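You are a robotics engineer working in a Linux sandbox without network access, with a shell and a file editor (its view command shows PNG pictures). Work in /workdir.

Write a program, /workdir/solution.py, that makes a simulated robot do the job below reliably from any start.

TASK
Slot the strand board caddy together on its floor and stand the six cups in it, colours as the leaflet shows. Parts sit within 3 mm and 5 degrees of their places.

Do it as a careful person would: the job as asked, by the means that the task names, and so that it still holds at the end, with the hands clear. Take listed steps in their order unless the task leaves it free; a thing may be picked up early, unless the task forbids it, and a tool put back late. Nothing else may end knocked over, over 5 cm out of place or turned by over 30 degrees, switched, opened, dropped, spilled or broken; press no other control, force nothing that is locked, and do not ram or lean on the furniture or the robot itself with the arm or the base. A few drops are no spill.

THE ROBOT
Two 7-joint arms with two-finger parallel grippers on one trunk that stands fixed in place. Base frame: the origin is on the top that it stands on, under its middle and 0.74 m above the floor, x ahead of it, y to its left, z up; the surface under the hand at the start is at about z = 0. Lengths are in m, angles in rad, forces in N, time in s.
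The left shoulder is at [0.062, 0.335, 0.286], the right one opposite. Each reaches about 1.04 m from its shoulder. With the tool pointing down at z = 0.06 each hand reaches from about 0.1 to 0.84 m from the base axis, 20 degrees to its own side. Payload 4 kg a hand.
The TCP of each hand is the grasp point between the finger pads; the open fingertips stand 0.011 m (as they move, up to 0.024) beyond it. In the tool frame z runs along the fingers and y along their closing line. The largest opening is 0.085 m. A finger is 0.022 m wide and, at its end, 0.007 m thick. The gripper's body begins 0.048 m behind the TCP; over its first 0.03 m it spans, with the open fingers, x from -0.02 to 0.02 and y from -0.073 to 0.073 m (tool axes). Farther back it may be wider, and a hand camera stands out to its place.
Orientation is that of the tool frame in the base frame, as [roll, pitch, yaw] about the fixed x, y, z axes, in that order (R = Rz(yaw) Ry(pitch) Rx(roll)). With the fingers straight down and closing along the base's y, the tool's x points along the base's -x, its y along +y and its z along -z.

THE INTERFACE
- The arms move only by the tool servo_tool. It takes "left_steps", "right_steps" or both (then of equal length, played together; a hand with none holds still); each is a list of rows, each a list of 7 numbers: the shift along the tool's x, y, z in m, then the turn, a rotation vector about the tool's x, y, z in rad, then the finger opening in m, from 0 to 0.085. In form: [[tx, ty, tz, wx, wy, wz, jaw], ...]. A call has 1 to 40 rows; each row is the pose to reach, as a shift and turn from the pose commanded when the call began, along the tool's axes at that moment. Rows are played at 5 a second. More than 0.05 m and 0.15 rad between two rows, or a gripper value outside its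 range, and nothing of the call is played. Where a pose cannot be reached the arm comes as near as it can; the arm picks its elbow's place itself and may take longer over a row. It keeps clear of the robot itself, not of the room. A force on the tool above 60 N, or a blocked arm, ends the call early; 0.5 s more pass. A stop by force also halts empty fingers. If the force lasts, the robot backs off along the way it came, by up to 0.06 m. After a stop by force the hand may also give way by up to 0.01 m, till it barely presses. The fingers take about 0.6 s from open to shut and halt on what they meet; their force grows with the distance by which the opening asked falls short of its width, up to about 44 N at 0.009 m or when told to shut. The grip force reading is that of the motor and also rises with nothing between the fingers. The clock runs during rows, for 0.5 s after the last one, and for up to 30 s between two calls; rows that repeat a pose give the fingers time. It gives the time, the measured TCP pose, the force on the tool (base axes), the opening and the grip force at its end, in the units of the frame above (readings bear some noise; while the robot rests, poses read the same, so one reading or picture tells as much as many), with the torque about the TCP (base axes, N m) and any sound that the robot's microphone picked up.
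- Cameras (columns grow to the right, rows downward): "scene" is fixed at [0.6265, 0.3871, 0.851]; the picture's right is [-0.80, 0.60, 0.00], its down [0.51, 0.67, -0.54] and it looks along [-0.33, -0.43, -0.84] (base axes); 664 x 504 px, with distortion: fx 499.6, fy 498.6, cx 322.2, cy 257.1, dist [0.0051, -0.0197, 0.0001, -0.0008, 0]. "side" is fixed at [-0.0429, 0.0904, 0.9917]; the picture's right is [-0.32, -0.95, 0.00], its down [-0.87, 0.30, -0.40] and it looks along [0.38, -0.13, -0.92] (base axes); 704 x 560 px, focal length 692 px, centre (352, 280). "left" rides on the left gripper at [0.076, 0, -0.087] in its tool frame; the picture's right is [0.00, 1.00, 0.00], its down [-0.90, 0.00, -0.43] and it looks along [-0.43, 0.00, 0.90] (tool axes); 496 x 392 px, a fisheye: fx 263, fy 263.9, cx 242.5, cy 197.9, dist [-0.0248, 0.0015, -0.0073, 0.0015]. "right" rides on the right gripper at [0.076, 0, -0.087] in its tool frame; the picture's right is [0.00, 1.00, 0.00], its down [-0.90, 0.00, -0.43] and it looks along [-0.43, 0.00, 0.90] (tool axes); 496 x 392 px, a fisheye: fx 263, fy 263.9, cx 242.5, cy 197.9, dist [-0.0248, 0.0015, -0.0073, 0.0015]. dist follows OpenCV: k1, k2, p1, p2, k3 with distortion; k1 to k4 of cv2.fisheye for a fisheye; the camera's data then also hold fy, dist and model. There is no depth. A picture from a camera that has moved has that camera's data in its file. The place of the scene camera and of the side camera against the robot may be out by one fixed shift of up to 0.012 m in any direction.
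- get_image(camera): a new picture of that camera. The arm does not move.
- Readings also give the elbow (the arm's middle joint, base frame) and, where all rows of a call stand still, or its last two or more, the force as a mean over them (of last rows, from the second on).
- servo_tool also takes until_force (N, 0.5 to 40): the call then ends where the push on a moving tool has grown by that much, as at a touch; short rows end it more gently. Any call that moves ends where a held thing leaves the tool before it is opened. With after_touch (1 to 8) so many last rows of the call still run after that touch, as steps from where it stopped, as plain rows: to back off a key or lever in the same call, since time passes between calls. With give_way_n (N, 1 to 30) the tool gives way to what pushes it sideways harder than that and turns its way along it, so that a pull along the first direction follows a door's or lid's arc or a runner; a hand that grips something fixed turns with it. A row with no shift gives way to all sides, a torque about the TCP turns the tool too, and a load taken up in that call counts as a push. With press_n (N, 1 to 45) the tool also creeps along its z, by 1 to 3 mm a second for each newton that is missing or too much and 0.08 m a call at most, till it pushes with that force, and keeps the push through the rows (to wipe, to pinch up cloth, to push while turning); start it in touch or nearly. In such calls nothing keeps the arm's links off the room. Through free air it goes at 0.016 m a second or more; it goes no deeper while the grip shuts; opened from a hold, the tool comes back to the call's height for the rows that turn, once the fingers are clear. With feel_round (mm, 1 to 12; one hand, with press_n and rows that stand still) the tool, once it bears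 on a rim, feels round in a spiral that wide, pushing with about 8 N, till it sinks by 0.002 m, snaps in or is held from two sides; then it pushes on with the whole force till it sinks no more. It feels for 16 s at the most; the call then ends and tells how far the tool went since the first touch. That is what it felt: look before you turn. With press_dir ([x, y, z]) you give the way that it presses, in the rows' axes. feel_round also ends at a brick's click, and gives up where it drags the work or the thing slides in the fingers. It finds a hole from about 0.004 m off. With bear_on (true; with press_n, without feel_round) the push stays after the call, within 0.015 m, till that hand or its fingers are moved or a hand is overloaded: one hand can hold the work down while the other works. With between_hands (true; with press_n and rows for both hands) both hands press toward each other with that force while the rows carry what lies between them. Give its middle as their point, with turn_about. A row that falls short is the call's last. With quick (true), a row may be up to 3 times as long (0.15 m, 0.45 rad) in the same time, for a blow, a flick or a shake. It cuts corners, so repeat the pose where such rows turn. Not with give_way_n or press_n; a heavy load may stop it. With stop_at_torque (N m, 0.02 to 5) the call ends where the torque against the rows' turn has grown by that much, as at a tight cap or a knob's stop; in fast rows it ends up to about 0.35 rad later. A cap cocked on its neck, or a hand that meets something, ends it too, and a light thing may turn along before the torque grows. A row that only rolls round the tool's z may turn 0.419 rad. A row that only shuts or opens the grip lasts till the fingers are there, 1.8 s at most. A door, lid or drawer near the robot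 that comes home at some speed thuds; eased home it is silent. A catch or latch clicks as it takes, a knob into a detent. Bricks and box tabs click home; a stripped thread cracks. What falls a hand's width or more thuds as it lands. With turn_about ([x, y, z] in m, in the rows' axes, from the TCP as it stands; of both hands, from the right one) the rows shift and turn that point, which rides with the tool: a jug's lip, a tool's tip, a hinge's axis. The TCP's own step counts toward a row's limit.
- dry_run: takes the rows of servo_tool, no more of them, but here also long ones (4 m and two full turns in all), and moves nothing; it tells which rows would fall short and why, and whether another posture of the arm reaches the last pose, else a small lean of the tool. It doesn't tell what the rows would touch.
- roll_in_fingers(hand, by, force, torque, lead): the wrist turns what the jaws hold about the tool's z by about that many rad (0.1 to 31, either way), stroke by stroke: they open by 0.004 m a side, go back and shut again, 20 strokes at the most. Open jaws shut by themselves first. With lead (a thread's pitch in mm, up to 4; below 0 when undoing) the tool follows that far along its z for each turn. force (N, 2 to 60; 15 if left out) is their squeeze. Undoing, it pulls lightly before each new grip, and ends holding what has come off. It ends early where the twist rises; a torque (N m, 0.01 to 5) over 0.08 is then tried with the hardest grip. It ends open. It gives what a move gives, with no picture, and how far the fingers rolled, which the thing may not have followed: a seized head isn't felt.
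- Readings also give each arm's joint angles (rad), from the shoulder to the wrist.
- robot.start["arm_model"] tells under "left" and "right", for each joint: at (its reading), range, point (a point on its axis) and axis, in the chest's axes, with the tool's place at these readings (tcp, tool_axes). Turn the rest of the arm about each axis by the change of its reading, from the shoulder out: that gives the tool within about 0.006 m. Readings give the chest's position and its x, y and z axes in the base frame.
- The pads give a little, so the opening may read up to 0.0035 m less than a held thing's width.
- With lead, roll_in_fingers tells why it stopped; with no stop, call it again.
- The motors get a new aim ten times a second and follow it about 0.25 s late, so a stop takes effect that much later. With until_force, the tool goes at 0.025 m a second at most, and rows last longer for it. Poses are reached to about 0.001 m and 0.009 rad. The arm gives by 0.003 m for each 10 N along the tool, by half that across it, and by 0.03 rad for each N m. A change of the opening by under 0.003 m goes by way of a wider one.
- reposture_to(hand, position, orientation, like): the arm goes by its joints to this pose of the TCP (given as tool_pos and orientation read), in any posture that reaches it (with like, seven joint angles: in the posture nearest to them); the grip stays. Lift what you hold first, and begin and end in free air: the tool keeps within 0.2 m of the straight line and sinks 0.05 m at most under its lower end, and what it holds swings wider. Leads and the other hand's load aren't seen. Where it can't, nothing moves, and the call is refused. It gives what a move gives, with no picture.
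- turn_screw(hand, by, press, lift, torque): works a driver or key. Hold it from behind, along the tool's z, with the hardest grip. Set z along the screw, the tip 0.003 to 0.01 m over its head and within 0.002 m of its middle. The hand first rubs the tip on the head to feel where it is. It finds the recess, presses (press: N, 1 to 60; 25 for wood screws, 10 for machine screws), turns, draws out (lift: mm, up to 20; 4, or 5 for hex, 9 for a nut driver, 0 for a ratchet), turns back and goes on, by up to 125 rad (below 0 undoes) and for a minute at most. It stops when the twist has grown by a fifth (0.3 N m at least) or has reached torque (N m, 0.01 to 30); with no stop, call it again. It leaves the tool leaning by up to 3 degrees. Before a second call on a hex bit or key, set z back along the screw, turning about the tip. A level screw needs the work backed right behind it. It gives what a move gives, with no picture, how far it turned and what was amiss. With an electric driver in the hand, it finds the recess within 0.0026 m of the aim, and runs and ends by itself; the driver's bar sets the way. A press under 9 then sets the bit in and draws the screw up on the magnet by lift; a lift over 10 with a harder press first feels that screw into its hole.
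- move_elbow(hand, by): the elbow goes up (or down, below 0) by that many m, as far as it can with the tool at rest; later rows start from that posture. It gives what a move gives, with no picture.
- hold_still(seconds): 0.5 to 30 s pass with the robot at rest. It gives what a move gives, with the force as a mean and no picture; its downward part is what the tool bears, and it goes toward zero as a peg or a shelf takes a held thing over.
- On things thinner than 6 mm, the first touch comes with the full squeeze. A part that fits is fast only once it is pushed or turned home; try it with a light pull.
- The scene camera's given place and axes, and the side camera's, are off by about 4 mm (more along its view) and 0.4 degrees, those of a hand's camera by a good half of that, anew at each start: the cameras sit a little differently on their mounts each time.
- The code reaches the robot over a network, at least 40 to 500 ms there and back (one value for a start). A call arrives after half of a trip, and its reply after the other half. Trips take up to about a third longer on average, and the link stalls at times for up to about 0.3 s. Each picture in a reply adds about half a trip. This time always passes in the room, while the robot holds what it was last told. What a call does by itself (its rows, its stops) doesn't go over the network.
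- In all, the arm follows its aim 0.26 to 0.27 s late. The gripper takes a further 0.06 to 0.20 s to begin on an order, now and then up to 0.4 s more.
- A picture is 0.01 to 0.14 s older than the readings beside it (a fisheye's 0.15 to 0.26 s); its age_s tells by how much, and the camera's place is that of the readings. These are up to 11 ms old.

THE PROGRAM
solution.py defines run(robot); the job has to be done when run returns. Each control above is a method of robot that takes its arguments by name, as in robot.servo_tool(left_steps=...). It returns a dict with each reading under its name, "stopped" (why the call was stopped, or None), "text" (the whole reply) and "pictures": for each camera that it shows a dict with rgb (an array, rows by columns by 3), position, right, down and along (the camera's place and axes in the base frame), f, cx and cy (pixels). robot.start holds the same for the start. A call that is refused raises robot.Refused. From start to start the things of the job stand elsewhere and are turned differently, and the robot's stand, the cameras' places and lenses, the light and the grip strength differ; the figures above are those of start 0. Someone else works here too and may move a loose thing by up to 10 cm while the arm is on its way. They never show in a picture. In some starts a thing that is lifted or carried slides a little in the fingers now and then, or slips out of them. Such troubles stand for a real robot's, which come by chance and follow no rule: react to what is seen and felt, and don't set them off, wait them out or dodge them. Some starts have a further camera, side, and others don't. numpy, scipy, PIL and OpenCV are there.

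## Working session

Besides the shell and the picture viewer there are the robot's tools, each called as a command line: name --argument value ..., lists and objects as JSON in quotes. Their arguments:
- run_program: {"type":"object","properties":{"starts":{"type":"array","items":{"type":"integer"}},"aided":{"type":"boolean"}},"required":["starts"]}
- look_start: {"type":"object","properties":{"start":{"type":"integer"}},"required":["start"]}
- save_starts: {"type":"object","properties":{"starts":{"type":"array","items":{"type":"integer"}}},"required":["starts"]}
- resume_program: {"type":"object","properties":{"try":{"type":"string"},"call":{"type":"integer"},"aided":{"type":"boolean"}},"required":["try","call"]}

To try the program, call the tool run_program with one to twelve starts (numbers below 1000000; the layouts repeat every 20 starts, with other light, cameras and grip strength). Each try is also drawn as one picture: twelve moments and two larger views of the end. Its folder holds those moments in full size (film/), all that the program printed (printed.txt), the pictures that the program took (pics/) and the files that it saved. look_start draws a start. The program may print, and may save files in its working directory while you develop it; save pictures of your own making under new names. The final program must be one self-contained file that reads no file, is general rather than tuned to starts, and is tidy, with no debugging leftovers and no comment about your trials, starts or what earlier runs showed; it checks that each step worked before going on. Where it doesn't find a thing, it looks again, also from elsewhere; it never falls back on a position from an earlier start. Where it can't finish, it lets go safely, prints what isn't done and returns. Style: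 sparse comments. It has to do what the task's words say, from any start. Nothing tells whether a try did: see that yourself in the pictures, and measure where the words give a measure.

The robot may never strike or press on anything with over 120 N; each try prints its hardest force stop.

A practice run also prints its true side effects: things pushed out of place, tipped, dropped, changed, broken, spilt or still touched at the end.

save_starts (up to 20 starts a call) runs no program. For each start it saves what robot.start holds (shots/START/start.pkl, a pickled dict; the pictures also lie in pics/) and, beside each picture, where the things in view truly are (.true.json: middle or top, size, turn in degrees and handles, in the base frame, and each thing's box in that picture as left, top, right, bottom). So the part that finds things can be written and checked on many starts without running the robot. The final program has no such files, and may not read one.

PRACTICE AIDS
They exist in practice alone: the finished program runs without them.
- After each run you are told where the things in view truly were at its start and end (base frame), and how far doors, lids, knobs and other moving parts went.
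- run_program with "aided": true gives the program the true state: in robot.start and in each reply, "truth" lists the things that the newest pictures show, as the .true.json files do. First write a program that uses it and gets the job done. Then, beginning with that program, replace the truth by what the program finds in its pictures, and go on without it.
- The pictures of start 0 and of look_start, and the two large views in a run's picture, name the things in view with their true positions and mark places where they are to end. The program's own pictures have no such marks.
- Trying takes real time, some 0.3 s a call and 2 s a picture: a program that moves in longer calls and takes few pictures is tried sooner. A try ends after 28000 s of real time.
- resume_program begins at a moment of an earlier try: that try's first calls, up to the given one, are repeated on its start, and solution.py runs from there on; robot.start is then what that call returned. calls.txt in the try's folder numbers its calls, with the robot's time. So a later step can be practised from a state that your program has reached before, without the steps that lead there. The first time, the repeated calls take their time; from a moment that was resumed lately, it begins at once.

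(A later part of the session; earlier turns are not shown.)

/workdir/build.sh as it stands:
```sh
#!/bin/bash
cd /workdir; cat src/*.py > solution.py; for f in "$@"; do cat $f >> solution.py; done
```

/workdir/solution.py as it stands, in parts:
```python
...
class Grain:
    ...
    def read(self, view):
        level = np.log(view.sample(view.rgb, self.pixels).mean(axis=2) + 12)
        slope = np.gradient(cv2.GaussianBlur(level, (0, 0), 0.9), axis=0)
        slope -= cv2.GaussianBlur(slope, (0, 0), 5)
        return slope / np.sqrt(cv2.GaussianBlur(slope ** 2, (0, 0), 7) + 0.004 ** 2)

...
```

View /workdir/v/a.png

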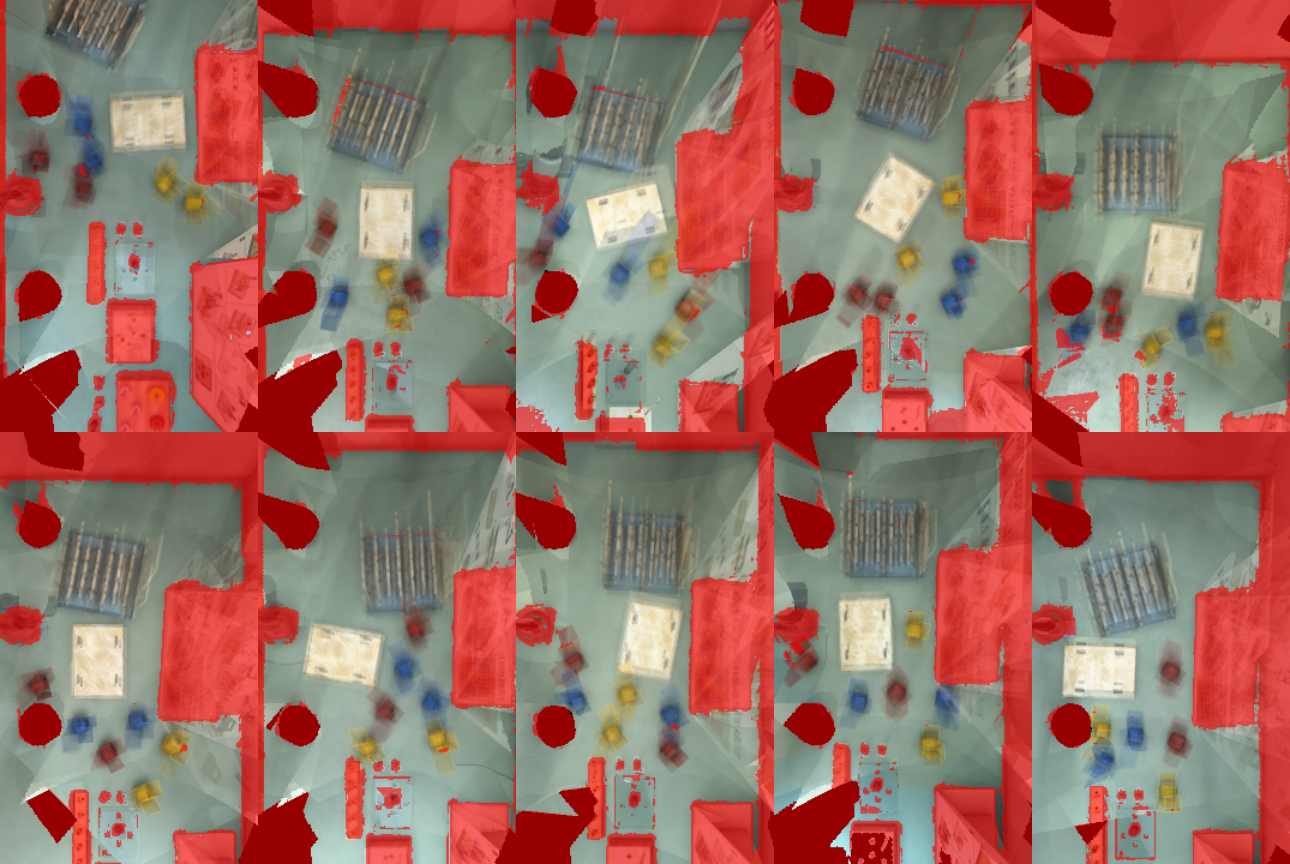

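```bash
cd /workdir && cp -r src bak/src_037 && python strip.py && cat x6.py && cat dev_tail.py | head -80 && cat scan.py && ./build.sh dev_tail.py x6.py && python -c "import ast;ast.parse(open('solution.py').read())"
```

```text
unused ['run']
2323 lines; longer than 130: 0 longest 124

def install_drops(job,rng):
    """dev only: open the jaws somewhere on the way"""
    job.drop=False
    glide=Job.glide
    def dropping(self,arm,poses):
        poses=list(poses)
        if not (self.drop and arm.held and len(poses)>3): return glide(self,arm,poses)
        self.drop=False
        k=int(rng.integers(0,len(poses)))
        if arm.held.kind=='cup' and rng.random()<0.75:
            poses=poses[:k+1]; glide(self,arm,poses)
            for lean in rng.permutation([0.8,-0.8]):
                goal=raised(arm.aim,0.03)@frame(turn=(0,lean,0))
                if self.travel(arm,goal): break
            poses=[arm.aim]; k=1
        poses+=poses[-1:]*7
        part=poses[:k+6]
        for a in range(0,len(part),40):
            rows=[[*map(float,twist(inv(arm.aim)@T)),float(min(0.085,arm.grip.width+0.01) if k-1<=a+i<=k+2 else 0)] for i,T in enumerate(part[a:a+40])]
            st=self.note(self.robot.servo_tool(**{arm.name+'_steps':rows})); arm.aim=arm.pose if st else part[a:a+40][-1]
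            if st: break
        LOG('say','NOTE dropped',str(arm.held),k,len(poses)-7,mm(poses[k])[:3],'now',mm(arm.pose)[:3],(st or '')[:50])
        self.note(self.robot.servo_tool(**{arm.name+'_steps':[[0.0]*7]*4}))
        self.check_holds(arm,part)
    Job.glide=dropping

_run6=run
def run(robot):
    n=which_start(robot); seed=int(abs(robot.start['left_force'][0])*10+robot.start['pictures']['scene']['rgb'].sum())%100000
    rng=np.random.default_rng(seed)
    stages={int(rng.integers(0,8)),*map(int,rng.choice([1,2,3,4,5,6],2,replace=False)+100)}; count={'b':0,'c':100}; seen=set()
    put=Job.put
    def counted(self,move):
        if not hasattr(self,'drop'): install_drops(self,rng)
        key='c' if move.body.kind=='cup' else 'b'
        if (move.body,move.body.kind=='handle' and move.place.parent is self.floor) not in seen:
            seen.add((move.body,move.body.kind=='handle' and move.place.parent is self.floor))
            self.drop=count[key]+(key=='c') in stages; count[key]+=1
        put(self,move)
    Job.put=counted
    _run6(robot)


# ---- dev only
import pickle as _pk, time as _time
np.set_printoptions(suppress=True, linewidth=200)
def mm(T): t=twist(T); return np.round(np.r_[t[:3]*1000,t[3:]*1000],1)
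_n=[0]
def dump(name,obj): _pk.dump(obj,open(name+'.pkl','wb'))
def pack(v): return dict(pic=v.data,hand=v.hand,jaw=v.jaw,mount=v.mount.local,tint=v.mount.tint,links=v.links)
def _draw(view,fit,scale=2):
    im=cv2.resize(view.rgb,None,fx=scale,fy=scale,interpolation=cv2.INTER_CUBIC).clip(0,255).astype(np.uint8)
    for v,b,e in (fit.found if fit else []):
        if v is not view: continue
        p,r=fit.residual(v,b,e)
        for q,rr,w in zip(v.lens(p),r,e[3]): cv2.circle(im,tuple(np.int32(((q+0.5)*scale-0.5)*16).tolist()),14,(0,255,0) if abs(rr)<1 and w>0.15 else (255,0,255),-1,cv2.LINE_AA,4)
    return im[...,::-1]
JOB=[None]
def _state():
    j=JOB[0]
    return [(b.kind,b.colour,b.pose) for b in j.things]
def LOG(what,*a):
    j=JOB[0]; t=j.reply['t']
    if what in('look','calibrate'):
        arm,views,fit=a; views=views if isinstance(views,list) else [views]
        for v in views:
            _n[0]+=1
            cv2.imwrite('fit%03d.jpg'%_n[0],_draw(v,fit),[1,88])
            d=pack(v); d['things']=_state(); dump('view%03d'%_n[0],d)
        print('%.0f %s#%d'%(t,what,_n[0]),end='')
        for th in fit.free:
            print('',str(th) if isinstance(th,Body) else 'mount',mm(inv(fit.origin[th])@th.local),'sd',np.round(fit.spread[th]*1000,2),'ag %.2f %d'%fit.agreement(th if isinstance(th,Body) else None))
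    elif what=='say': print('%.0f'%t,*a)
    else:
        arm,goal,stopped=a
        R=arm.pose[:3,:3]
        print('%.0f %s'%(t,what),'err',mm(inv(goal)@arm.pose),'aim',mm(inv(goal)@arm.aim)[:3],'F',np.round(R.T@arm.force,1),'M',np.round(R.T@arm.moment,2),'op %.1f'%(arm.opening*1000),(stopped or '')[:60])
def from_truth(job,number):
    import json,glob
    seen={}
    for f in glob.glob('/workdir/shots/%d/pics/*.true.json'%(number%20)):
        for t in json.load(open(f))['things']: seen[(t['name'],tuple(t['centre']))]=t
    T=list(seen.values())
    def P(t,z=0): return flat(*t['centre'][:2],np.radians(t['yaw']),z)
    job.floor=Body('floor',P([t for t in T if t['name']=='caddy floor'][0],FLOOR_TOP))
    h=[t for t in T if t['name']=='handle board'][0]
    job.rack=Body('rack',P(h)@shift(0,-3*RACK_PITCH,0),colour='rack')
    job.boards=[Body(k,rack_slot(i,k),job.rack) for i,k in enumerate(RACK_ORDER)]
    job.cups=[Body('cup',P(t),colour=t['name'].split()[0]) for t in T if t['name'].endswith('parts cup')]
    job.things+=[job.floor,job.rack]+job.boards+job.cups
    for t in T:
        if t['name']=='caddy leaflet': job.things.append(Body('leaflet',P(t)@shift(0,-0.0965,0),colour='paper'))
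def which_start(robot):
    import json,glob
    for s in range(20):
        d=_pk.load(open('/workdir/shots/%d/start.pkl'%s,'rb'))
        if np.abs(np.array(d['left_tool_pos'])-robot.start['left_tool_pos']).max()<0.002: return s
def checkpoint(name):
    j=JOB[0]; r=j.robot; j.robot=None; rp=j.reply; j.reply={'t':rp['t']}
    _pk.dump(_freeze(j),open('/workdir/ck/%s.pkl'%name,'wb')); j.robot=r; j.reply=rp
    print('CHECKPOINT',name,'t',rp['t'])
class _Pick(_pk.Pickler):
    def persistent_id(self,o):
        if isinstance(o,Shape): return ('shape',[k for k,v in SHAPES.items() if v is o][0])
        if isinstance(o,type) and o.__name__ in globals() and globals()[o.__name__] is o and o.__module__==Body.__module__: return ('class',o.__name__)
class _Unpick(_pk.Unpickler):
    def persistent_load(self,p): return SHAPES[p[1]] if p[0]=='shape' else globals()[p[1]]
def _freeze(j):
    import io; f=io.BytesIO(); _Pick(f).dump(j); return f.getvalue()
def restore(name,robot):
    import io; j=_Unpick(io.BytesIO(_pk.load(open('/workdir/ck/%s.pkl'%name,'rb')))).load(); j.robot=robot; JOB[0]=j
    if robot is not None and 'left_tool_pos' in robot.start: j.note(robot.start)
    return j
_LOG0=LOG
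def _LOG1(what,*a):
    if what=='trouble':
        import traceback; j=JOB[0]
        print('%.0f TROUBLE'%j.reply['t'],a[0],j.reply['stopped'])
        if not isinstance(a[0],Trouble): print(traceback.format_exc()[-1500:])
        try:
            checkpoint('t%s'%which_start(j.robot))
import sys,re,glob
for d in sorted(glob.glob('/workdir/runs/%s*'%sys.argv[1])):
    L=open(d+'/log.txt').read().split('\n'); o=[]; n=0; cur=''
    for l in L:
        if ' == ' in l: w=l.split(); o.append(' '+w[2][0].upper()+w[3][:2]); n=0; cup='cup' in l
        elif 'peck' in l: n+=1
        elif ' home h' in l: o.append('%d'%n if n else '+'); n=0
        elif 'SLID' in l:
            v=[float(x) for x in re.findall(r'-?[\d.]+',l)]
            if abs(v[1])>2.2 or v[3]<0.4 or (not cup): o.append('(%.0f,%.0f,%.0f m%.1f)'%tuple(v))
        elif 'STOP' in l: o.append('[STOP]')
        elif 'amiss' in l: o.append('[amiss %s]'%l.split()[2])
        elif 'refind' in l: o.append('[ref %s]'%','.join(l.split('[')[1].split()[:2]))
        elif 'differ' in l: o.append('[q]')
        elif 'calibrate' in l: o.append('[cal %s]'%l.split()[-2])
        elif ' cup h ' in l and 'NOTE' not in l and 'TROUBLE' not in l and float(l.split()[3])>12: o.append('[h%s]'%l.split()[3])
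        elif 'TROUBLE' in l: o.append(' TROUBLE(%d)'%n)
        elif 'NOTE' in l: o.append('[%s]'%l.split('NOTE')[1].strip()[:40])
    print(d.split('_')[-1],''.join(o))
```

```bash
cd /workdir && cat src/e_driver.py src/f_watch.py
```

```text
class Driver:
    """Moves the arms and takes pictures."""

    def __init__(self, robot):
        self.robot = robot
        self.arms = [Arm(name, robot.start) for name in ('left', 'right')]
        self.fixed = {name: Mount() for name in robot.start['pictures'] if name not in ('left', 'right')}
        self.things = [Body('foot', np.eye(4), colour='robot')]
        self.walls = np.array([0.68, max(0.435, self.arms[0].pose[1, 3] + 0.3)])
        self.reply, self.active, self.latest = robot.start, None, None

    def other(self, arm):
        return self.arms[1 - self.arms.index(arm)]

    def note(self, reply):
        self.reply = reply
        for arm in self.arms:
            arm.update(reply)
        return reply['stopped']

    def room(self, arm, without=None):
        other = self.other(arm)
        bodies = [b for b in self.things if b not in (without, arm.held)] + [hand_body(other.pose, other.opening)]
        return Room(bodies, other.capsules(other.joints)[:4], self.walls)

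    def play(self, arm, poses, rest=0, **options):
        """Follow the poses; gives the reason if the arm was stopped."""
        poses, stopped = list(poses) or [arm.aim], None
        poses += poses[-1:] * rest
        while poses and not stopped:
            n = next((i for i, T in enumerate(poses[:40]) if apart(arm.aim, T)[1] > 2.9), 40)
            part, poses = poses[:n], poses[n:]
            way = [arm.aim] + part
            rows = [[*map(float, twist(inv(arm.aim) @ T)), float(arm.jaw)] for T in part]
            stopped = self.note(self.robot.servo_tool(**{arm.name + '_steps': rows}, **options))
            if stopped and 'lies on the row' in stopped:
                marks = [blend(a, b)(f) for a, b in zip(way, way[1:]) for f in np.linspace(0, 1, 11)]
                arm.aim = min(marks, key=lambda T: np.dot(apart(T, arm.pose), (1, 0.02)))
            else:
                arm.aim = arm.pose if stopped else part[-1]
            LOG('stopped', arm, stopped, options)
            self.check_holds(arm, way)
        return stopped

    def check_holds(self, moved, way):
        for arm in self.arms:
            if arm.held and arm.opening < 0.5 * arm.grip.width:
                way = way if arm is moved else [arm.pose]
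                now = np.argmin([apart(T, arm.pose)[0] for T in way])
                raise Lost(arm, [way[max(0, now - rows)][:3, 3] for rows in (3, 9, 0)])

    @staticmethod
    def trim(arm, share=1.0):
        """In free air, take up what the commanded pose has drifted from the measured one."""
        arm.aim = blend(arm.aim, arm.pose)(share)

    def settle(self, arm, goal, slack=0.004):
        for _ in range(4):
            if np.all(np.less(apart(arm.pose, goal), (slack, 6 * slack))):
                self.trim(arm, 0.7)
                return True
            before = arm.pose
            if self.play(arm, [arm.aim], rest=3):
                return False
            if np.all(np.less(apart(arm.pose, before), (0.0004, 0.002))):
                if apart(arm.pose, goal)[0] > 0.03:
                    break
                self.trim(arm)
                if self.play(arm, straight(arm.aim, goal), rest=2):
                    return False
        self.trim(arm)
        return np.all(np.less(apart(arm.pose, goal), (2 * slack, 12 * slack)))

    def glide(self, arm, poses):
        stopped = self.play(arm, poses, rest=3)
        if stopped:
            raise Trouble(f'the {arm.name} arm was stopped on its way: {stopped}')

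    def rise(self, arm, height, way=(0, 0, 1)):
        """Straight up, or along the given way, slowly at first."""
        clear, end = (shift(*np.multiply(way, d)) @ arm.aim for d in (min(height, 0.03), height))
        self.play(arm, straight(arm.aim, clear, 0.008) + straight(clear, end), rest=2)

    def lift_elbow(self, arm, slack):
        way = arm.elbow(arm.elbow_up(arm.joints)) - arm.elbow(arm.joints)
        if np.linalg.norm(way) > slack:
            with contextlib.suppress(self.robot.Refused):
                self.note(self.robot.move_elbow(hand=arm.name, by=float(way[2] + 0.02)))
            self.trim(arm)

    def travel(self, arm, goal, jaw=None):
        """Go to a pose through free air; False if there is no clear way."""
        width = arm.opening if arm.held else jaw or arm.jaw
        load = None if arm.held is None else apply(arm.held.local, arm.held.shape.skin)
        room = self.room(arm)
        for attempt in range(5):
            self.lift_elbow(arm, 0.015 if attempt else 0.08)
            if found := room.route(arm, arm.joints, arm.aim, goal, width, load):
                arm.jaw, start = jaw or arm.jaw, arm.aim
                self.glide(arm, found[0])
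                LOG('joints', arm, found[1])
                arrived = self.settle(arm, goal)
                if not arrived:
                    self.retrace(arm, [start] + found[0])
                return arrived
            if attempt in (1, 2, 3):  # The elbow drifts on a long way: go half of it and lift the elbow anew.
                if not (ideal := room.route(arm, arm.elbow_up(arm.joints), arm.aim, goal, width, load)):
                    break
                half = ideal[0][:len(ideal[0]) // 2]
                if room.trace(arm, arm.joints, half, width, -0.002, load) is not None:
                    LOG('say', 'NOTE half way')
                    arm.jaw = jaw or arm.jaw
                    self.glide(arm, half)
        return False

    def retrace(self, arm, way):
        """Go back along a way that the arm could not follow to its end."""
        now = np.argmin([np.dot(apart(T, arm.pose), (1, 0.1)) for T in way])
        LOG('say', 'NOTE retrace', now, len(way), mm(arm.pose), arm.joints.round(2))
        self.trim(arm)
        self.glide(arm, straight(arm.aim, way[now]) + way[:now][::-1])
        self.settle(arm, way[0])

    def set_jaw(self, arm, jaw):
        arm.jaw = jaw
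        self.play(arm, [arm.aim], rest=3)

    def as_view(self, name, picture):
        links = POLE + [link for arm in self.arms for link in arm.capsules(arm.joints)[:3 if arm.name == name else 5]]
        if name in self.fixed:
            return View(picture, self.fixed[name], links=links)
        arm = next(arm for arm in self.arms if arm.name == name)
        arm.pose = camera_pose(picture) @ inv(arm.camera)
        return View(picture, arm.mount, arm.pose, arm.opening, links)

    def view(self, name):
        self.latest = self.as_view(name, self.robot.get_image(camera=name)['pictures'][name])
        return self.latest

    def unpark(self, arm):
        if apart(arm.aim, arm.parked)[0] < 0.03:
            self.glide(arm, arm.sweep(arm.joints, arm.aim, arm.ready))

    def get_ready(self, arm):
        """Draw the hand up and in, and bring the arm to its ready pose with the elbow on top."""
        radius, bearing, z, *turn = arm.polar(arm.aim)
        self.glide(arm, straight(arm.aim, arm.from_polar(min(radius, 0.48), bearing, max(z, 0.38), *turn)))
        twisted = arm.joints[1] < 0 or abs(arm.joints[2]) > 1
        if twisted or not self.travel(arm, arm.ready) or np.abs(arm.joints - arm.ready_joints).max() > 0.7:
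            self.reposture(arm)

    def reposture(self, arm):
        orientation = Rotation.from_matrix(arm.ready[:3, :3]).as_euler('xyz')
        try:
            self.note(self.robot.reposture_to(hand=arm.name, position=arm.ready[:3, 3].tolist(),
                                              orientation=orientation.tolist(), like=arm.ready_joints.tolist()))
        except self.robot.Refused as refusal:
            raise Trouble(f'the {arm.name} arm cannot get out of the way') from refusal
        LOG('say', 'NOTE reposture', arm.name, arm.joints.round(2), arm.ready_joints.round(2))
        self.trim(arm)

    def withdraw(self, arm):
        if not self.travel(arm, arm.ready):
            LOG('say', 'NOTE withdraw', arm.name, mm(arm.pose), arm.joints.round(2))
            self.rise(arm, max(0.0, 0.22 - arm.aim[2, 3]))
            self.get_ready(arm)

    def park(self, arm):
        if apart(arm.aim, arm.parked)[0] > 0.03:
            self.withdraw(arm)
            self.lift_elbow(arm, 0.015)
            self.glide(arm, arm.sweep(arm.joints, arm.aim, arm.parked))


# ---------------------------------------------------------------- keeping track

IN_FINGERS = np.array([0.003, 0.0005, 0.006, 0.005, 0.06, 0.005])


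class Watcher(Driver):
    """Finds the things and follows where they go."""

    def family(self, root):
        return [b for b in self.things if root in lineage(b)]

    def roots(self):
        return [b for b in self.things if b.parent is None and not b.astray and b.kind not in ('foot', 'leaflet')]

    def over(self, arm, point, z, yaw):
        way = point[:2] - arm.shoulder[:2]
        return arm.from_polar(np.clip(np.linalg.norm(way), 0.24, 0.64), np.arctan2(way[1], way[0]), z, yaw, 0, 0)

    def survey(self):
        views = [self.as_view(name, picture) for name, picture in self.robot.start['pictures'].items()]
        for arm in sorted(self.arms, key=lambda a: a.pose[1, 3] / a.shoulder[1]):
            self.get_ready(arm)
        for radius, bearing, yaw in ((0.27, -0.35, 1.9), (0.3, -0.6, -1.0), (0.4, 0.0, -1.9)):
            for arm in self.arms:
                side = np.sign(arm.shoulder[1])
                for goal in (arm.from_polar(radius, bearing * side, 0.42, yaw * side, 0, 0), arm.ready):
                    if self.travel(arm, goal):
                        views.append(self.view(arm.name))
            views += [self.view(name) for name in self.fixed]
            found = Findings(views)
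            LOG('survey', views, found)
            if not found.missing:
                break
        else:
            raise Trouble('not found: ' + ', '.join(found.missing))
        self.found, self.floor, self.rack, self.walls = found, found.floor, found.rack, found.table
        self.things += [found.floor, found.rack] + found.boards + found.cups + found.leaflets
        for arm in sorted(self.arms, key=lambda a: -np.linalg.norm(a.shoulder - self.rack.pose[:3, 3])):
            self.take_arm(arm)
            self.calibrate(arm)

    def calibrate(self, arm):
        """See the floor from four sides to learn how the hand's camera sits."""
        for _ in range(3):
            views = []
            for yaw, z, back in ((1.9, 0.13, 0.0), (0.6, 0.2, 0.09), (-0.6, 0.13, 0.0), (-1.9, 0.2, 0.09)):
                goal = self.over(arm, self.floor.pose[:3, 3], z, yaw)
                if any(self.travel(arm, goal @ shift(x), 0.085) for x in (back, 0)):
                    views.append(self.view(arm.name))
            fit = Fit(views, [self.floor], self.things, {self.floor: PLANAR, arm.mount: MOUNT_PLAY}, ROUGH)
            LOG('calibrate', arm, views, fit)
            if len(views) > 1 and min(fit.agreement(view=view)[0] for view in views) > 0.6:
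                return
            fit.undo()
            self.search(arm, self.floor)
        raise Trouble(f'the {arm.name} camera does not agree with itself on the floor')

    def handy_arm(self, point, favoured, favour):
        return min(self.arms, key=lambda arm: abs(np.linalg.norm(arm.shoulder - point) - 0.5) - favour * (arm is favoured))

    def take_arm(self, arm):
        self.park(self.other(arm))
        self.unpark(arm)
        self.active = arm

    def rate(self, view, root, reaches):
        """Fit a thing to a view; gives how well its edges and colours bear the fit out, from 0 to 2."""
        family = self.family(root)
        fit = Fit([view], family, self.things, {root: PLANAR}, reaches)
        agreement, count = fit.agreement()
        self.last_fit = fit  # LOG
        return (agreement + likeness([view], family, self.things)[0]) * (count > 14 and agreement > 0.35)

    def locate(self, view, root, reaches=ROUGH):
        """Measure a thing where it was, or else find it round there."""
        was = root.local
        best_score, best = self.rate(view, root, reaches), root.local
        LOG('look', None, view, self.last_fit)
        if best_score < 1.65:
            chart = Chart([view], was[:2, 3] - 0.32, was[:2, 3] + 0.32)
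            twins = [b for b in self.things if b is not root and (b.kind, b.colour) == (root.kind, root.colour)]
            for _, T in standing_guesses(chart, root, 3):
                for turn in {'cup': (0, 0.5, -0.5), 'floor': (0,), 'rack': np.arange(4) * np.pi / 2}[root.kind]:
                    root.local = T @ flat(0, 0, turn)
                    score = self.rate(view, root, ROUGH) - 0.05
                    free = all(apart(root.pose, b.pose)[0] > 0.04 for b in twins) and apart(root.pose, was)[0] < 0.2
                    if free and score > best_score and likeness([view], self.family(root), self.things)[1] > 0.3:
                        best, best_score = root.local, score
            LOG('say', 'refind', str(root), mm(inv(was) @ best), best_score)
        root.local = best if best_score > 1.25 else was
        return best_score > 1.25

    def search(self, arm, root):
        """Look for a thing from higher up and from other sides."""
        for z, yaw in ((0.3, 0.0), (0.34, 1.7), (0.34, -1.7)):
            if self.travel(arm, self.over(arm, root.pose[:3, 3], z, yaw)):
                if self.locate(self.view(arm.name), root):
                    return
        if root.kind != 'cup':
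            raise Trouble(f'the {root} is not to be seen')
        self.find_fallen(arm, root, [root.middle])

    def stereo_pairs(self, arm, spot, height):
        pairs = []
        for yaw in (1.9, 0, -1.9):
            goals = [self.over(arm, spot, height, yaw) @ shift(0.024, y) for y in (-0.025, 0.025)]
            pairs.append([self.view(arm.name) for goal in goals if self.travel(arm, goal, 0.085)])
        return [pair for pair in pairs if len(pair) == 2]

    def find_fallen(self, arm, body, spots):
        """Find a thing that may lie anyhow, first near these spots and then all round them."""
        body.parent, body.astray = None, True
        self.things = [b for b in self.things if b is not body]
        spots = list(spots) + [spots[0] + (x, y, 0) for x, y in ((0, 0.2), (0, -0.2), (0.15, 0), (-0.15, 0))]
        for attempt in range(8):
            spot = np.r_[spots[0][:2], 0.03]
            if attempt > 1:
                arm = self.handy_arm(spot, self.other(arm), 0.15 * (attempt == 2))
            self.take_arm(arm)
            pairs = self.stereo_pairs(arm, spot, 0.2) or self.stereo_pairs(arm, spot, 0.3)
            for view in itertools.chain(*pairs): LOG('keep', view, 'fallen')
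            for root in self.roots() if pairs else ():
                sights = [likeness(pair[:1], self.family(root), self.things)[1] for pair in pairs]
                if max(sights) > 0.6 and np.linalg.norm(root.middle - spot) < 0.3:
                    self.locate(pairs[np.argmax(sights)][0], root)
            score = (find_cup if body.kind == 'cup' else find_board)(body, pairs, self.things, spot) if pairs else 0
            LOG('say', 'NOTE found', str(body), '%.2f' % score, np.round(body.middle * 1000), body.pose[:3, 2].round(2), 'spot', np.round(spot * 1000))
            off = np.linalg.norm((body.middle - spot)[:2])
            if score > (1.45 if body.kind == 'cup' else 1.0) and off < 0.14:
                self.things.append(body)
                return
            spots = [body.middle] + spots[1:] if score > 0.9 and off > 0.07 else spots[1:] + spots[:1]
        raise Trouble(f'the {body} has fallen and is not to be seen')

    def look_round(self, arm, body, above, jaw):
        """Measure a thing that is astray from about the pose above its grip; False if it is not as expected."""
        views = [self.view(arm.name) for y in (-0.035, 0.035, 0) if self.travel(arm, above @ shift(0, y), jaw)]
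        other, was = self.other(arm), body.local
        scene, pads = self.things + [hand_body(other.pose, other.opening)], shift(z=tip_reach(other.opening) - 0.004)
        pivots = sorted(0.1 * np.arange(-12, 13), key=abs) if body is other.held else [0]
        for angle in pivots:
            body.local = pads @ frame(turn=(0, angle, 0)) @ inv(pads) @ was
            fit = Fit(views, [body], scene, {body: ANY_WAY / 3}, ROUGH)
            agreement, count = fit.agreement()
            LOG('look', arm, views, fit) if not angle or agreement > 0.7 else 0
            if agreement >= (0.7 if angle else 0.5) and count >= 30:
                LOG('say', 'NOTE pivoted', angle, mm(body.local @ inv(was))) if body is other.held else 0
                return True
        body.local = was
        return False

    def watch(self, view):
        """Follow things that are no longer where they stood; gives those that cannot be found in this view."""
        gone = []
        for root in self.roots():
            share, sight = likeness([view], self.family(root), self.things)
            if sight > 0.5 and share < 0.5 + 0.1 * (root.kind != 'cup'):
                LOG('say', 'amiss', str(root), share, sight)
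                if not self.locate(view, root):
                    gone.append(root)
        return gone

    def follow_held(self, arm, view):
        body = arm.held
        was = body.local
        if arm.grain is None:
            pads = Body('cup', np.eye(4), arm)
            body.parent = pads
            match = Fit([view], [body], self.things, {pads: IN_FINGERS}, ROUGH[1:]).agreement()[0]
            slide = twist(pads.local)
            turned, sunk = abs(slide[4]) > 0.055, arm.pose[2, :3] @ slide[:3] < -0.003
            body.parent = arm
            if match > 0.6 and (turned or sunk):
                body.local = frame(slide[:3], slide[3:] * turned) @ was
        else:
            pose, match = arm.grain.slid(view, was)
            body.local = pose if match > 0.25 else was
        LOG('held', body, was, match)

    def glance(self, arm, root):
        """Measure anew what the hand holds and the thing that it touches."""
        view = self.view(arm.name)
        self.follow_held(arm, view)
        fit = Fit([view], self.family(root), self.things, {root: PLANAR}, FINE)
        LOG('look', arm, view, fit)
        if fit.agreement()[0] < 0.55:
            fit.undo()

    def look(self, arm, root, reaches=FINE):
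        """Measure a thing, and what the hand holds, anew; False if the thing was far from where it stood."""
        view, was = self.view(arm.name), root.pose
        if arm.held:
            self.follow_held(arm, view)
        gone = self.watch(view) if self.locate(view, root, reaches) else [root]
        if gone:
            self.rise(arm, 0.05)
        for thing in gone:
            if thing is root or not arm.held:
                self.search(arm, thing)
        gone = [thing for thing in gone if thing is root or not arm.held]
        return not gone and apart(was, root.pose)[0] < 0.012
```

run_program --starts '[266,269,272,276,277,278,279,292]'

```text
start 266: the program ran to its end; ended at 1306 s after 528 calls; force stops 0; side effects: none; picture: runs/038_start266/film.png
truly, at the start (base frame, m): caddy floor middle [0.203, -0.154, 0.006], turned 100.0 degrees; caddy side middle [0.15, 0.16, 0.034], turned -82.0 degrees; caddy side middle [0.257, 0.175, 0.034], turned -82.0 degrees; cross board middle [0.186, 0.165, 0.028], turned -82.0 degrees; cross board middle [0.222, 0.17, 0.028], turned -82.0 degrees; cross board middle [0.293, 0.18, 0.028], turned -82.0 degrees; cross board middle [0.329, 0.185, 0.028], turned -82.0 degrees; handle board middle [0.364, 0.189, 0.066], turned -82.0 degrees; red parts cup middle [0.302, -0.361, 0.031], turned -38.0 degrees; red parts cup middle [0.268, -0.497, 0.031], turned -113.0 degrees; yellow parts cup middle [0.177, -0.446, 0.031], turned -19.0 degrees; yellow parts cup middle [0.175, -0.34, 0.031], turned -12.0 degrees; blue parts cup middle [0.374, -0.196, 0.031], turned -144.0 degrees; blue parts cup middle [0.429, -0.496, 0.031], turned -41.0 degrees; caddy leaflet middle [0.563, -0.11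, 0.133], turned -90.0 degrees; spacer sleeve middle [0.285, -0.565, 0.011], turned -90.0 degrees
truly, at the end (base frame, m): caddy floor middle [0.202, -0.153, 0.006], turned 100.0 degrees; caddy side middle [0.14, -0.164, 0.029], turned 100.0 degrees; caddy side middle [0.264, -0.142, 0.029], turned -80.0 degrees; cross board middle [0.185, -0.059, 0.034], turned -170.0 degrees; cross board middle [0.196, -0.121, 0.034], turned -170.0 degrees; cross board middle [0.219, -0.245, 0.034], turned -170.0 degrees; cross board middle [0.208, -0.183, 0.034], turned -170.0 degrees; handle board middle [0.202, -0.152, 0.072], turned -80.0 degrees; red parts cup middle [0.244, -0.208, 0.043], turned 10.0 degrees; red parts cup middle [0.16, -0.097, 0.043], turned 10.0 degrees; yellow parts cup middle [0.17, -0.159, 0.043], turned -80.0 degrees; yellow parts cup middle [0.233, -0.147, 0.043], turned -80.0 degrees; blue parts cup middle [0.222, -0.086, 0.043], turned -169.0 degrees; blue parts cup middle [0.181, -0.221, 0.043], turned 10.0 degrees; slotted board holder middle [0.257, 0.175, 0.011], turned -82.0 degrees; caddy leaflet middle [0.563, -0.11, 0.133], turned -90.0 degrees
The caddy is together and the six cups stand in it.

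start 269: the program ran to its end; ended at 1256 s after 460 calls; force stops 0; side effects: none; picture: runs/038_start269/film.png
truly, at the start (base frame, m): caddy floor middle [0.233, -0.027, 0.006], turned -88.0 degrees; caddy side middle [0.19, 0.288, 0.034], turned -91.0 degrees; caddy side middle [0.298, 0.286, 0.034], turned -91.0 degrees; cross board middle [0.226, 0.287, 0.028], turned -91.0 degrees; cross board middle [0.262, 0.287, 0.028], turned -91.0 degrees; cross board middle [0.334, 0.286, 0.028], turned -91.0 degrees; cross board middle [0.37, 0.286, 0.028], turned -91.0 degrees; handle board middle [0.406, 0.285, 0.066], turned -91.0 degrees; red parts cup middle [0.041, -0.119, 0.031], turned -140.0 degrees; red parts cup middle [0.336, -0.216, 0.031], turned 42.0 degrees; yellow parts cup middle [0.394, -0.012, 0.031], turned 81.0 degrees; yellow parts cup middle [0.441, -0.39, 0.031], turned 91.0 degrees; blue parts cup middle [0.491, -0.241, 0.031], turned -8.0 degrees; blue parts cup middle [0.212, -0.247, 0.031], turned -102.0 degrees; caddy leaflet middle [0.568, 0.02, 0.133], turned -92.0 degrees; slotted board holder middle [0.298, 0.286, 0.011], turned -91.0 degrees
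truly, at the end (base frame, m): caddy floor middle [0.235, -0.033, 0.006], turned -87.0 degrees; caddy side middle [0.298, -0.029, 0.029], turned -87.0 degrees; caddy side middle [0.172, -0.037, 0.029], turned -87.0 degrees; cross board middle [0.237, -0.064, 0.034], turned -177.0 degrees; cross board middle [0.234, -0.001, 0.034], turned -177.0 degrees; cross board middle [0.23, 0.062, 0.034], turned -177.0 degrees; cross board middle [0.241, -0.127, 0.034], turned -177.0 degrees; handle board middle [0.236, -0.032, 0.072], turned 93.0 degrees; red parts cup middle [0.27, -0.094, 0.043], turned -176.0 degrees; red parts cup middle [0.199, 0.028, 0.043], turned 94.0 degrees; yellow parts cup middle [0.268, -0.032, 0.043], turned 94.0 degrees; yellow parts cup middle [0.204, -0.035, 0.043], turned -177.0 degrees; blue parts cup middle [0.263, 0.031, 0.043], turned 4.0 degrees; blue parts cup middle [0.208, -0.098, 0.043], turned -86.0 degrees; caddy leaflet middle [0.568, 0.02, 0.133], turned -92.0 degrees; slotted board holder middle [0.299, 0.286, 0.011], turned -90.0 degrees
The caddy is together and the six cups stand in it.

start 272: the program ran to its end; ended at 1214 s after 476 calls; force stops 0; side effects: none; picture: runs/038_start272/film.png
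truly, at the start (base frame, m): caddy floor middle [0.157, -0.149, 0.006], turned 178.0 degrees; caddy side middle [0.148, 0.085, 0.034], turned -75.0 degrees; caddy side middle [0.252, 0.113, 0.034], turned -75.0 degrees; cross board middle [0.183, 0.094, 0.028], turned -75.0 degrees; cross board middle [0.218, 0.104, 0.028], turned -75.0 degrees; cross board middle [0.287, 0.122, 0.028], turned -75.0 degrees; cross board middle [0.322, 0.132, 0.028], turned -75.0 degrees; handle board middle [0.357, 0.141, 0.066], turned -75.0 degrees; red parts cup middle [0.39, -0.15, 0.031], turned 149.0 degrees; red parts cup middle [0.411, -0.38, 0.031], turned -27.0 degrees; yellow parts cup middle [0.165, -0.344, 0.031], turned -99.0 degrees; yellow parts cup middle [0.38, -0.55, 0.031], turned 0.0 degrees; blue parts cup middle [0.174, -0.447, 0.031], turned 150.0 degrees; blue parts cup middle [0.275, -0.361, 0.031], turned -95.0 degrees; caddy leaflet middle [0.568, -0.115, 0.133], turned -92.0 degrees; spacer sleeve middle [0.285, -0.565, 0.011], turned -90.0 degrees
truly, at the end (base frame, m): caddy floor middle [0.195, -0.149, 0.006], turned 177.0 degrees; caddy side middle [0.192, -0.212, 0.029], turned -3.0 degrees; caddy side middle [0.198, -0.086, 0.029], turned 178.0 degrees; cross board middle [0.164, -0.147, 0.034], turned -93.0 degrees; cross board middle [0.226, -0.151, 0.034], turned -93.0 degrees; cross board middle [0.289, -0.153, 0.034], turned -93.0 degrees; cross board middle [0.1, -0.145, 0.034], turned -92.0 degrees; handle board middle [0.195, -0.149, 0.072], turned 177.0 degrees; red parts cup middle [0.13, -0.177, 0.043], turned 87.0 degrees; red parts cup middle [0.259, -0.119, 0.043], turned -2.0 degrees; yellow parts cup middle [0.192, -0.18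, 0.043], turned -93.0 degrees; yellow parts cup middle [0.196, -0.117, 0.043], turned 88.0 degrees; blue parts cup middle [0.255, -0.183, 0.043], turned -93.0 degrees; blue parts cup middle [0.133, -0.116, 0.043], turned -93.0 degrees; slotted board holder middle [0.254, 0.113, 0.011], turned -75.0 degrees; caddy leaflet middle [0.568, -0.115, 0.133], turned -92.0 degrees
The caddy is together and the six cups stand in it.

start 276: the program ran to its end; ended at 462 s after 154 calls; force stops 0; side effects: none; picture: runs/038_start276/film.png
truly, at the start (base frame, m): caddy floor middle [0.3, -0.071, 0.006], turned -167.0 degrees; caddy side middle [0.171, 0.23, 0.034], turned -104.0 degrees; caddy side middle [0.276, 0.204, 0.034], turned -104.0 degrees; cross board middle [0.206, 0.221, 0.028], turned -104.0 degrees; cross board middle [0.241, 0.213, 0.028], turned -104.0 degrees; cross board middle [0.311, 0.195, 0.028], turned -104.0 degrees; cross board middle [0.346, 0.187, 0.028], turned -104.0 degrees; handle board middle [0.381, 0.178, 0.066], turned -104.0 degrees; red parts cup middle [0.487, -0.376, 0.031], turned 136.0 degrees; red parts cup middle [0.005, -0.212, 0.031], turned 175.0 degrees; yellow parts cup middle [0.399, -0.244, 0.031], turned 12.0 degrees; yellow parts cup middle [0.41, -0.5, 0.031], turned -37.0 degrees; blue parts cup middle [0.276, -0.264, 0.031], turned 49.0 degrees; blue parts cup middle [0.079, -0.106, 0.031], turned 132.0 degrees; caddy leaflet middle [0.562, -0.034, 0.133], turned -88.0 degrees; slotted board holder middle [0.276, 0.204, 0.011], turned -104.0 degrees
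truly, at the end (base frame, m): caddy floor middle [0.3, -0.07, 0.006], turned -166.0 degrees; caddy side middle [0.285, -0.009, 0.029], turned -166.0 degrees; caddy side middle [0.315, -0.132, 0.029], turned -166.0 degrees; cross board middle [0.207, 0.221, 0.028], turned -104.0 degrees; cross board middle [0.241, 0.212, 0.028], turned -104.0 degrees; cross board middle [0.324, 0.191, 0.034], turned -104.0 degrees; cross board middle [0.347, 0.186, 0.028], turned -104.0 degrees; handle board middle [0.381, 0.178, 0.066], turned -104.0 degrees; red parts cup middle [0.487, -0.376, 0.031], turned 136.0 degrees; red parts cup middle [0.005, -0.212, 0.031], turned 175.0 degrees; yellow parts cup middle [0.399, -0.244, 0.031], turned 12.0 degrees; yellow parts cup middle [0.41, -0.5, 0.031], turned -37.0 degrees; blue parts cup middle [0.276, -0.264, 0.031], turned 49.0 degrees; blue parts cup middle [0.079, -0.106, 0.031], turned 132.0 degrees; slotted board holder middle [0.276, 0.204, 0.011], turned -104.0 degrees; caddy leaflet middle [0.562, -0.034, 0.133], turned -88.0 degrees
Stopped: the cross board lies where no hand can take it.
Not in place: cross board, cross board, cross board, cross board, handle board, yellow cup, yellow cup, blue cup, red cup, red cup, blue cup.

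start 277: the program ran to its end; ended at 1001 s after 400 calls; force stops 0; side effects: none; picture: runs/038_start277/film.png
truly, at the start (base frame, m): caddy floor middle [0.33, -0.015, 0.006], turned 59.0 degrees; caddy side middle [0.262, 0.365, 0.034], turned -108.0 degrees; caddy side middle [0.364, 0.332, 0.034], turned -108.0 degrees; cross board middle [0.296, 0.354, 0.028], turned -108.0 degrees; cross board middle [0.33, 0.343, 0.028], turned -108.0 degrees; cross board middle [0.399, 0.32, 0.028], turned -108.0 degrees; cross board middle [0.433, 0.309, 0.028], turned -108.0 degrees; handle board middle [0.467, 0.298, 0.066], turned -108.0 degrees; red parts cup middle [0.21, -0.328, 0.031], turned -42.0 degrees; red parts cup middle [0.294, -0.348, 0.031], turned 166.0 degrees; yellow parts cup middle [0.373, -0.212, 0.031], turned -58.0 degrees; yellow parts cup middle [0.512, -0.011, 0.031], turned 6.0 degrees; blue parts cup middle [0.55, -0.234, 0.031], turned -161.0 degrees; blue parts cup middle [0.512, -0.357, 0.031], turned 24.0 degrees; slotted board holder middle [0.364, 0.332, 0.011], turned -108.0 degrees; caddy leaflet middle [0.667, 0.071, 0.133], turned -91.0 degrees
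truly, at the end (base frame, m): caddy floor middle [0.331, -0.014, 0.006], turned 58.0 degrees; caddy side middle [0.277, 0.019, 0.029], turned -122.0 degrees; caddy side middle [0.385, -0.047, 0.029], turned -122.0 degrees; cross board middle [0.315, -0.04, 0.034], turned 148.0 degrees; cross board middle [0.348, 0.014, 0.034], turned 148.0 degrees; cross board middle [0.282, -0.094, 0.034], turned -32.0 degrees; cross board middle [0.381, 0.067, 0.034], turned 148.0 degrees; handle board middle [0.331, -0.013, 0.072], turned -122.0 degrees; red parts cup middle [0.337, 0.057, 0.043], turned -32.0 degrees; red parts cup middle [0.324, -0.084, 0.043], turned 148.0 degrees; yellow parts cup middle [0.357, -0.029, 0.043], turned -32.0 degrees; yellow parts cup middle [0.304, 0.003, 0.043], turned -31.0 degrees; blue parts cup middle [0.271, -0.051, 0.043], turned -121.0 degrees; blue parts cup middle [0.391, 0.024, 0.043], turned 58.0 degrees; caddy leaflet middle [0.667, 0.071, 0.133], turned -91.0 degrees
The caddy is together and the six cups stand in it.

start 278: the program ran to its end; ended at 1150 s after 447 calls; force stops 0; side effects: none; picture: runs/038_start278/film.png
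truly, at the start (base frame, m): caddy floor middle [0.395, -0.218, 0.006], turned -98.0 degrees; caddy side middle [0.178, 0.07, 0.034], turned -91.0 degrees; caddy side middle [0.286, 0.068, 0.034], turned -91.0 degrees; cross board middle [0.214, 0.069, 0.028], turned -91.0 degrees; cross board middle [0.25, 0.069, 0.028], turned -91.0 degrees; cross board middle [0.322, 0.067, 0.028], turned -91.0 degrees; cross board middle [0.358, 0.066, 0.028], turned -91.0 degrees; handle board middle [0.394, 0.066, 0.066], turned -91.0 degrees; red parts cup middle [0.202, -0.333, 0.031], turned -15.0 degrees; red parts cup middle [0.21, -0.42, 0.031], turned 90.0 degrees; yellow parts cup middle [0.329, -0.51, 0.031], turned 30.0 degrees; yellow parts cup middle [0.532, -0.456, 0.031], turned 178.0 degrees; blue parts cup middle [0.441, -0.429, 0.031], turned 105.0 degrees; blue parts cup middle [0.095, -0.45, 0.031], turned -177.0 degrees; slotted board holder middle [0.286, 0.068, 0.011], turned -91.0 degrees; spacer sleeve middle [0.385, -0.615, 0.011], turned -90.0 degrees
truly, at the end (base frame, m): caddy floor middle [0.394, -0.218, 0.006], turned -98.0 degrees; caddy side middle [0.456, -0.227, 0.029], turned -98.0 degrees; caddy side middle [0.331, -0.209, 0.029], turned -98.0 degrees; cross board middle [0.38, -0.312, 0.034], turned 172.0 degrees; cross board middle [0.389, -0.249, 0.034], turned 172.0 degrees; cross board middle [0.398, -0.187, 0.034], turned 172.0 degrees; cross board middle [0.407, -0.125, 0.034], turned 172.0 degrees; handle board middle [0.393, -0.218, 0.072], turned -98.0 degrees; red parts cup middle [0.372, -0.152, 0.043], turned -8.0 degrees; red parts cup middle [0.416, -0.286, 0.043], turned 82.0 degrees; yellow parts cup middle [0.363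, -0.212, 0.043], turned 81.0 degrees; yellow parts cup middle [0.425, -0.223, 0.043], turned 172.0 degrees; blue parts cup middle [0.353, -0.276, 0.043], turned 82.0 degrees; blue parts cup middle [0.434, -0.162, 0.043], turned -8.0 degrees; caddy leaflet middle [0.652, -0.131, 0.133], turned -94.0 degrees; slotted board holder middle [0.286, 0.068, 0.011], turned -91.0 degrees
The caddy is together and the six cups stand in it.

start 279: the program ran to its end; ended at 1326 s after 478 calls; force stops 0; side effects: none; picture: runs/038_start279/film.png
truly, at the start (base frame, m): caddy floor middle [0.255, -0.114, 0.006], turned -90.0 degrees; caddy side middle [0.157, 0.185, 0.034], turned -100.0 degrees; caddy side middle [0.263, 0.166, 0.034], turned -100.0 degrees; cross board middle [0.192, 0.179, 0.028], turned -100.0 degrees; cross board middle [0.228, 0.173, 0.028], turned -100.0 degrees; cross board middle [0.299, 0.16, 0.028], turned -100.0 degrees; cross board middle [0.334, 0.154, 0.028], turned -100.0 degrees; handle board middle [0.37, 0.148, 0.066], turned -100.0 degrees; red parts cup middle [0.288, -0.417, 0.031], turned 29.0 degrees; red parts cup middle [0.063, -0.195, 0.031], turned 17.0 degrees; yellow parts cup middle [0.495, -0.389, 0.031], turned 61.0 degrees; yellow parts cup middle [0.401, -0.55, 0.031], turned -67.0 degrees; blue parts cup middle [0.385, -0.314, 0.031], turned -86.0 degrees; blue parts cup middle [0.197, -0.33, 0.031], turned 5.0 degrees; caddy leaflet middle [0.567, -0.092, 0.133], turned -93.0 degrees; spacer sleeve middle [0.335, -0.565, 0.011], turned -90.0 degrees
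truly, at the end (base frame, m): caddy floor middle [0.254, -0.115, 0.006], turned -89.0 degrees; caddy side middle [0.191, -0.115, 0.029], turned -89.0 degrees; caddy side middle [0.317, -0.114, 0.029], turned -89.0 degrees; cross board middle [0.254, -0.083, 0.034], turned -179.0 degrees; cross board middle [0.253, -0.02, 0.034], turned -179.0 degrees; cross board middle [0.255, -0.146, 0.034], turned -179.0 degrees; cross board middle [0.256, -0.209, 0.034], turned -179.0 degrees; handle board middle [0.255, -0.114, 0.072], turned -89.0 degrees; red parts cup middle [0.222, -0.053, 0.043], turned 91.0 degrees; red parts cup middle [0.287, -0.177, 0.043], turned -89.0 degrees; yellow parts cup middle [0.223, -0.115, 0.043], turned -179.0 degrees; yellow parts cup middle [0.286, -0.114, 0.043], turned -179.0 degrees; blue parts cup middle [0.286, -0.052, 0.043], turned 1.0 degrees; blue parts cup middle [0.224, -0.178, 0.043], turned -179.0 degrees; slotted board holder middle [0.263, 0.166, 0.011], turned -100.0 degrees; caddy leaflet middle [0.588, -0.047, 0.133], turned -91.0 degrees
Going on, though the red cup lies where no hand can take it.
Going on, though the red cup lies where no hand can take it.
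The caddy is together and the six cups stand in it.

start 292: the program ran to its end; ended at 1070 s after 419 calls; force stops 0; side effects: none; picture: runs/038_start292/film.png
truly, at the start (base frame, m): caddy floor middle [0.157, -0.149, 0.006], turned 178.0 degrees; caddy side middle [0.148, 0.085, 0.034], turned -75.0 degrees; caddy side middle [0.252, 0.113, 0.034], turned -75.0 degrees; cross board middle [0.183, 0.094, 0.028], turned -75.0 degrees; cross board middle [0.218, 0.104, 0.028], turned -75.0 degrees; cross board middle [0.287, 0.122, 0.028], turned -75.0 degrees; cross board middle [0.322, 0.132, 0.028], turned -75.0 degrees; handle board middle [0.357, 0.141, 0.066], turned -75.0 degrees; red parts cup middle [0.39, -0.15, 0.031], turned 149.0 degrees; red parts cup middle [0.411, -0.38, 0.031], turned -27.0 degrees; yellow parts cup middle [0.165, -0.344, 0.031], turned -99.0 degrees; yellow parts cup middle [0.38, -0.55, 0.031], turned 0.0 degrees; blue parts cup middle [0.174, -0.447, 0.031], turned 150.0 degrees; blue parts cup middle [0.275, -0.361, 0.031], turned -95.0 degrees; caddy leaflet middle [0.568, -0.115, 0.133], turned -92.0 degrees; spacer sleeve middle [0.285, -0.565, 0.011], turned -90.0 degrees
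truly, at the end (base frame, m): caddy floor middle [0.195, -0.151, 0.006], turned 179.0 degrees; caddy side middle [0.194, -0.215, 0.029], turned -2.0 degrees; caddy side middle [0.197, -0.089, 0.029], turned 178.0 degrees; cross board middle [0.164, -0.151, 0.034], turned -92.0 degrees; cross board middle [0.227, -0.152, 0.034], turned -92.0 degrees; cross board middle [0.289, -0.154, 0.034], turned -92.0 degrees; cross board middle [0.101, -0.149, 0.034], turned -92.0 degrees; handle board middle [0.195, -0.152, 0.072], turned -2.0 degrees; red parts cup middle [0.132, -0.182, 0.043], turned 88.0 degrees; red parts cup middle [0.258, -0.122, 0.043], turned -2.0 degrees; yellow parts cup middle [0.194, -0.182, 0.043], turned 179.0 degrees; yellow parts cup middle [0.195, -0.121, 0.043], turned -92.0 degrees; blue parts cup middle [0.257, -0.184, 0.043], turned 88.0 degrees; blue parts cup middle [0.134, -0.118, 0.043], turned -91.0 degrees; slotted board holder middle [0.252, 0.113, 0.011], turned -75.0 degrees; caddy leaflet middle [0.578, -0.113, 0.133], turned -93.0 degrees
The caddy is together and the six cups stand in it.
```

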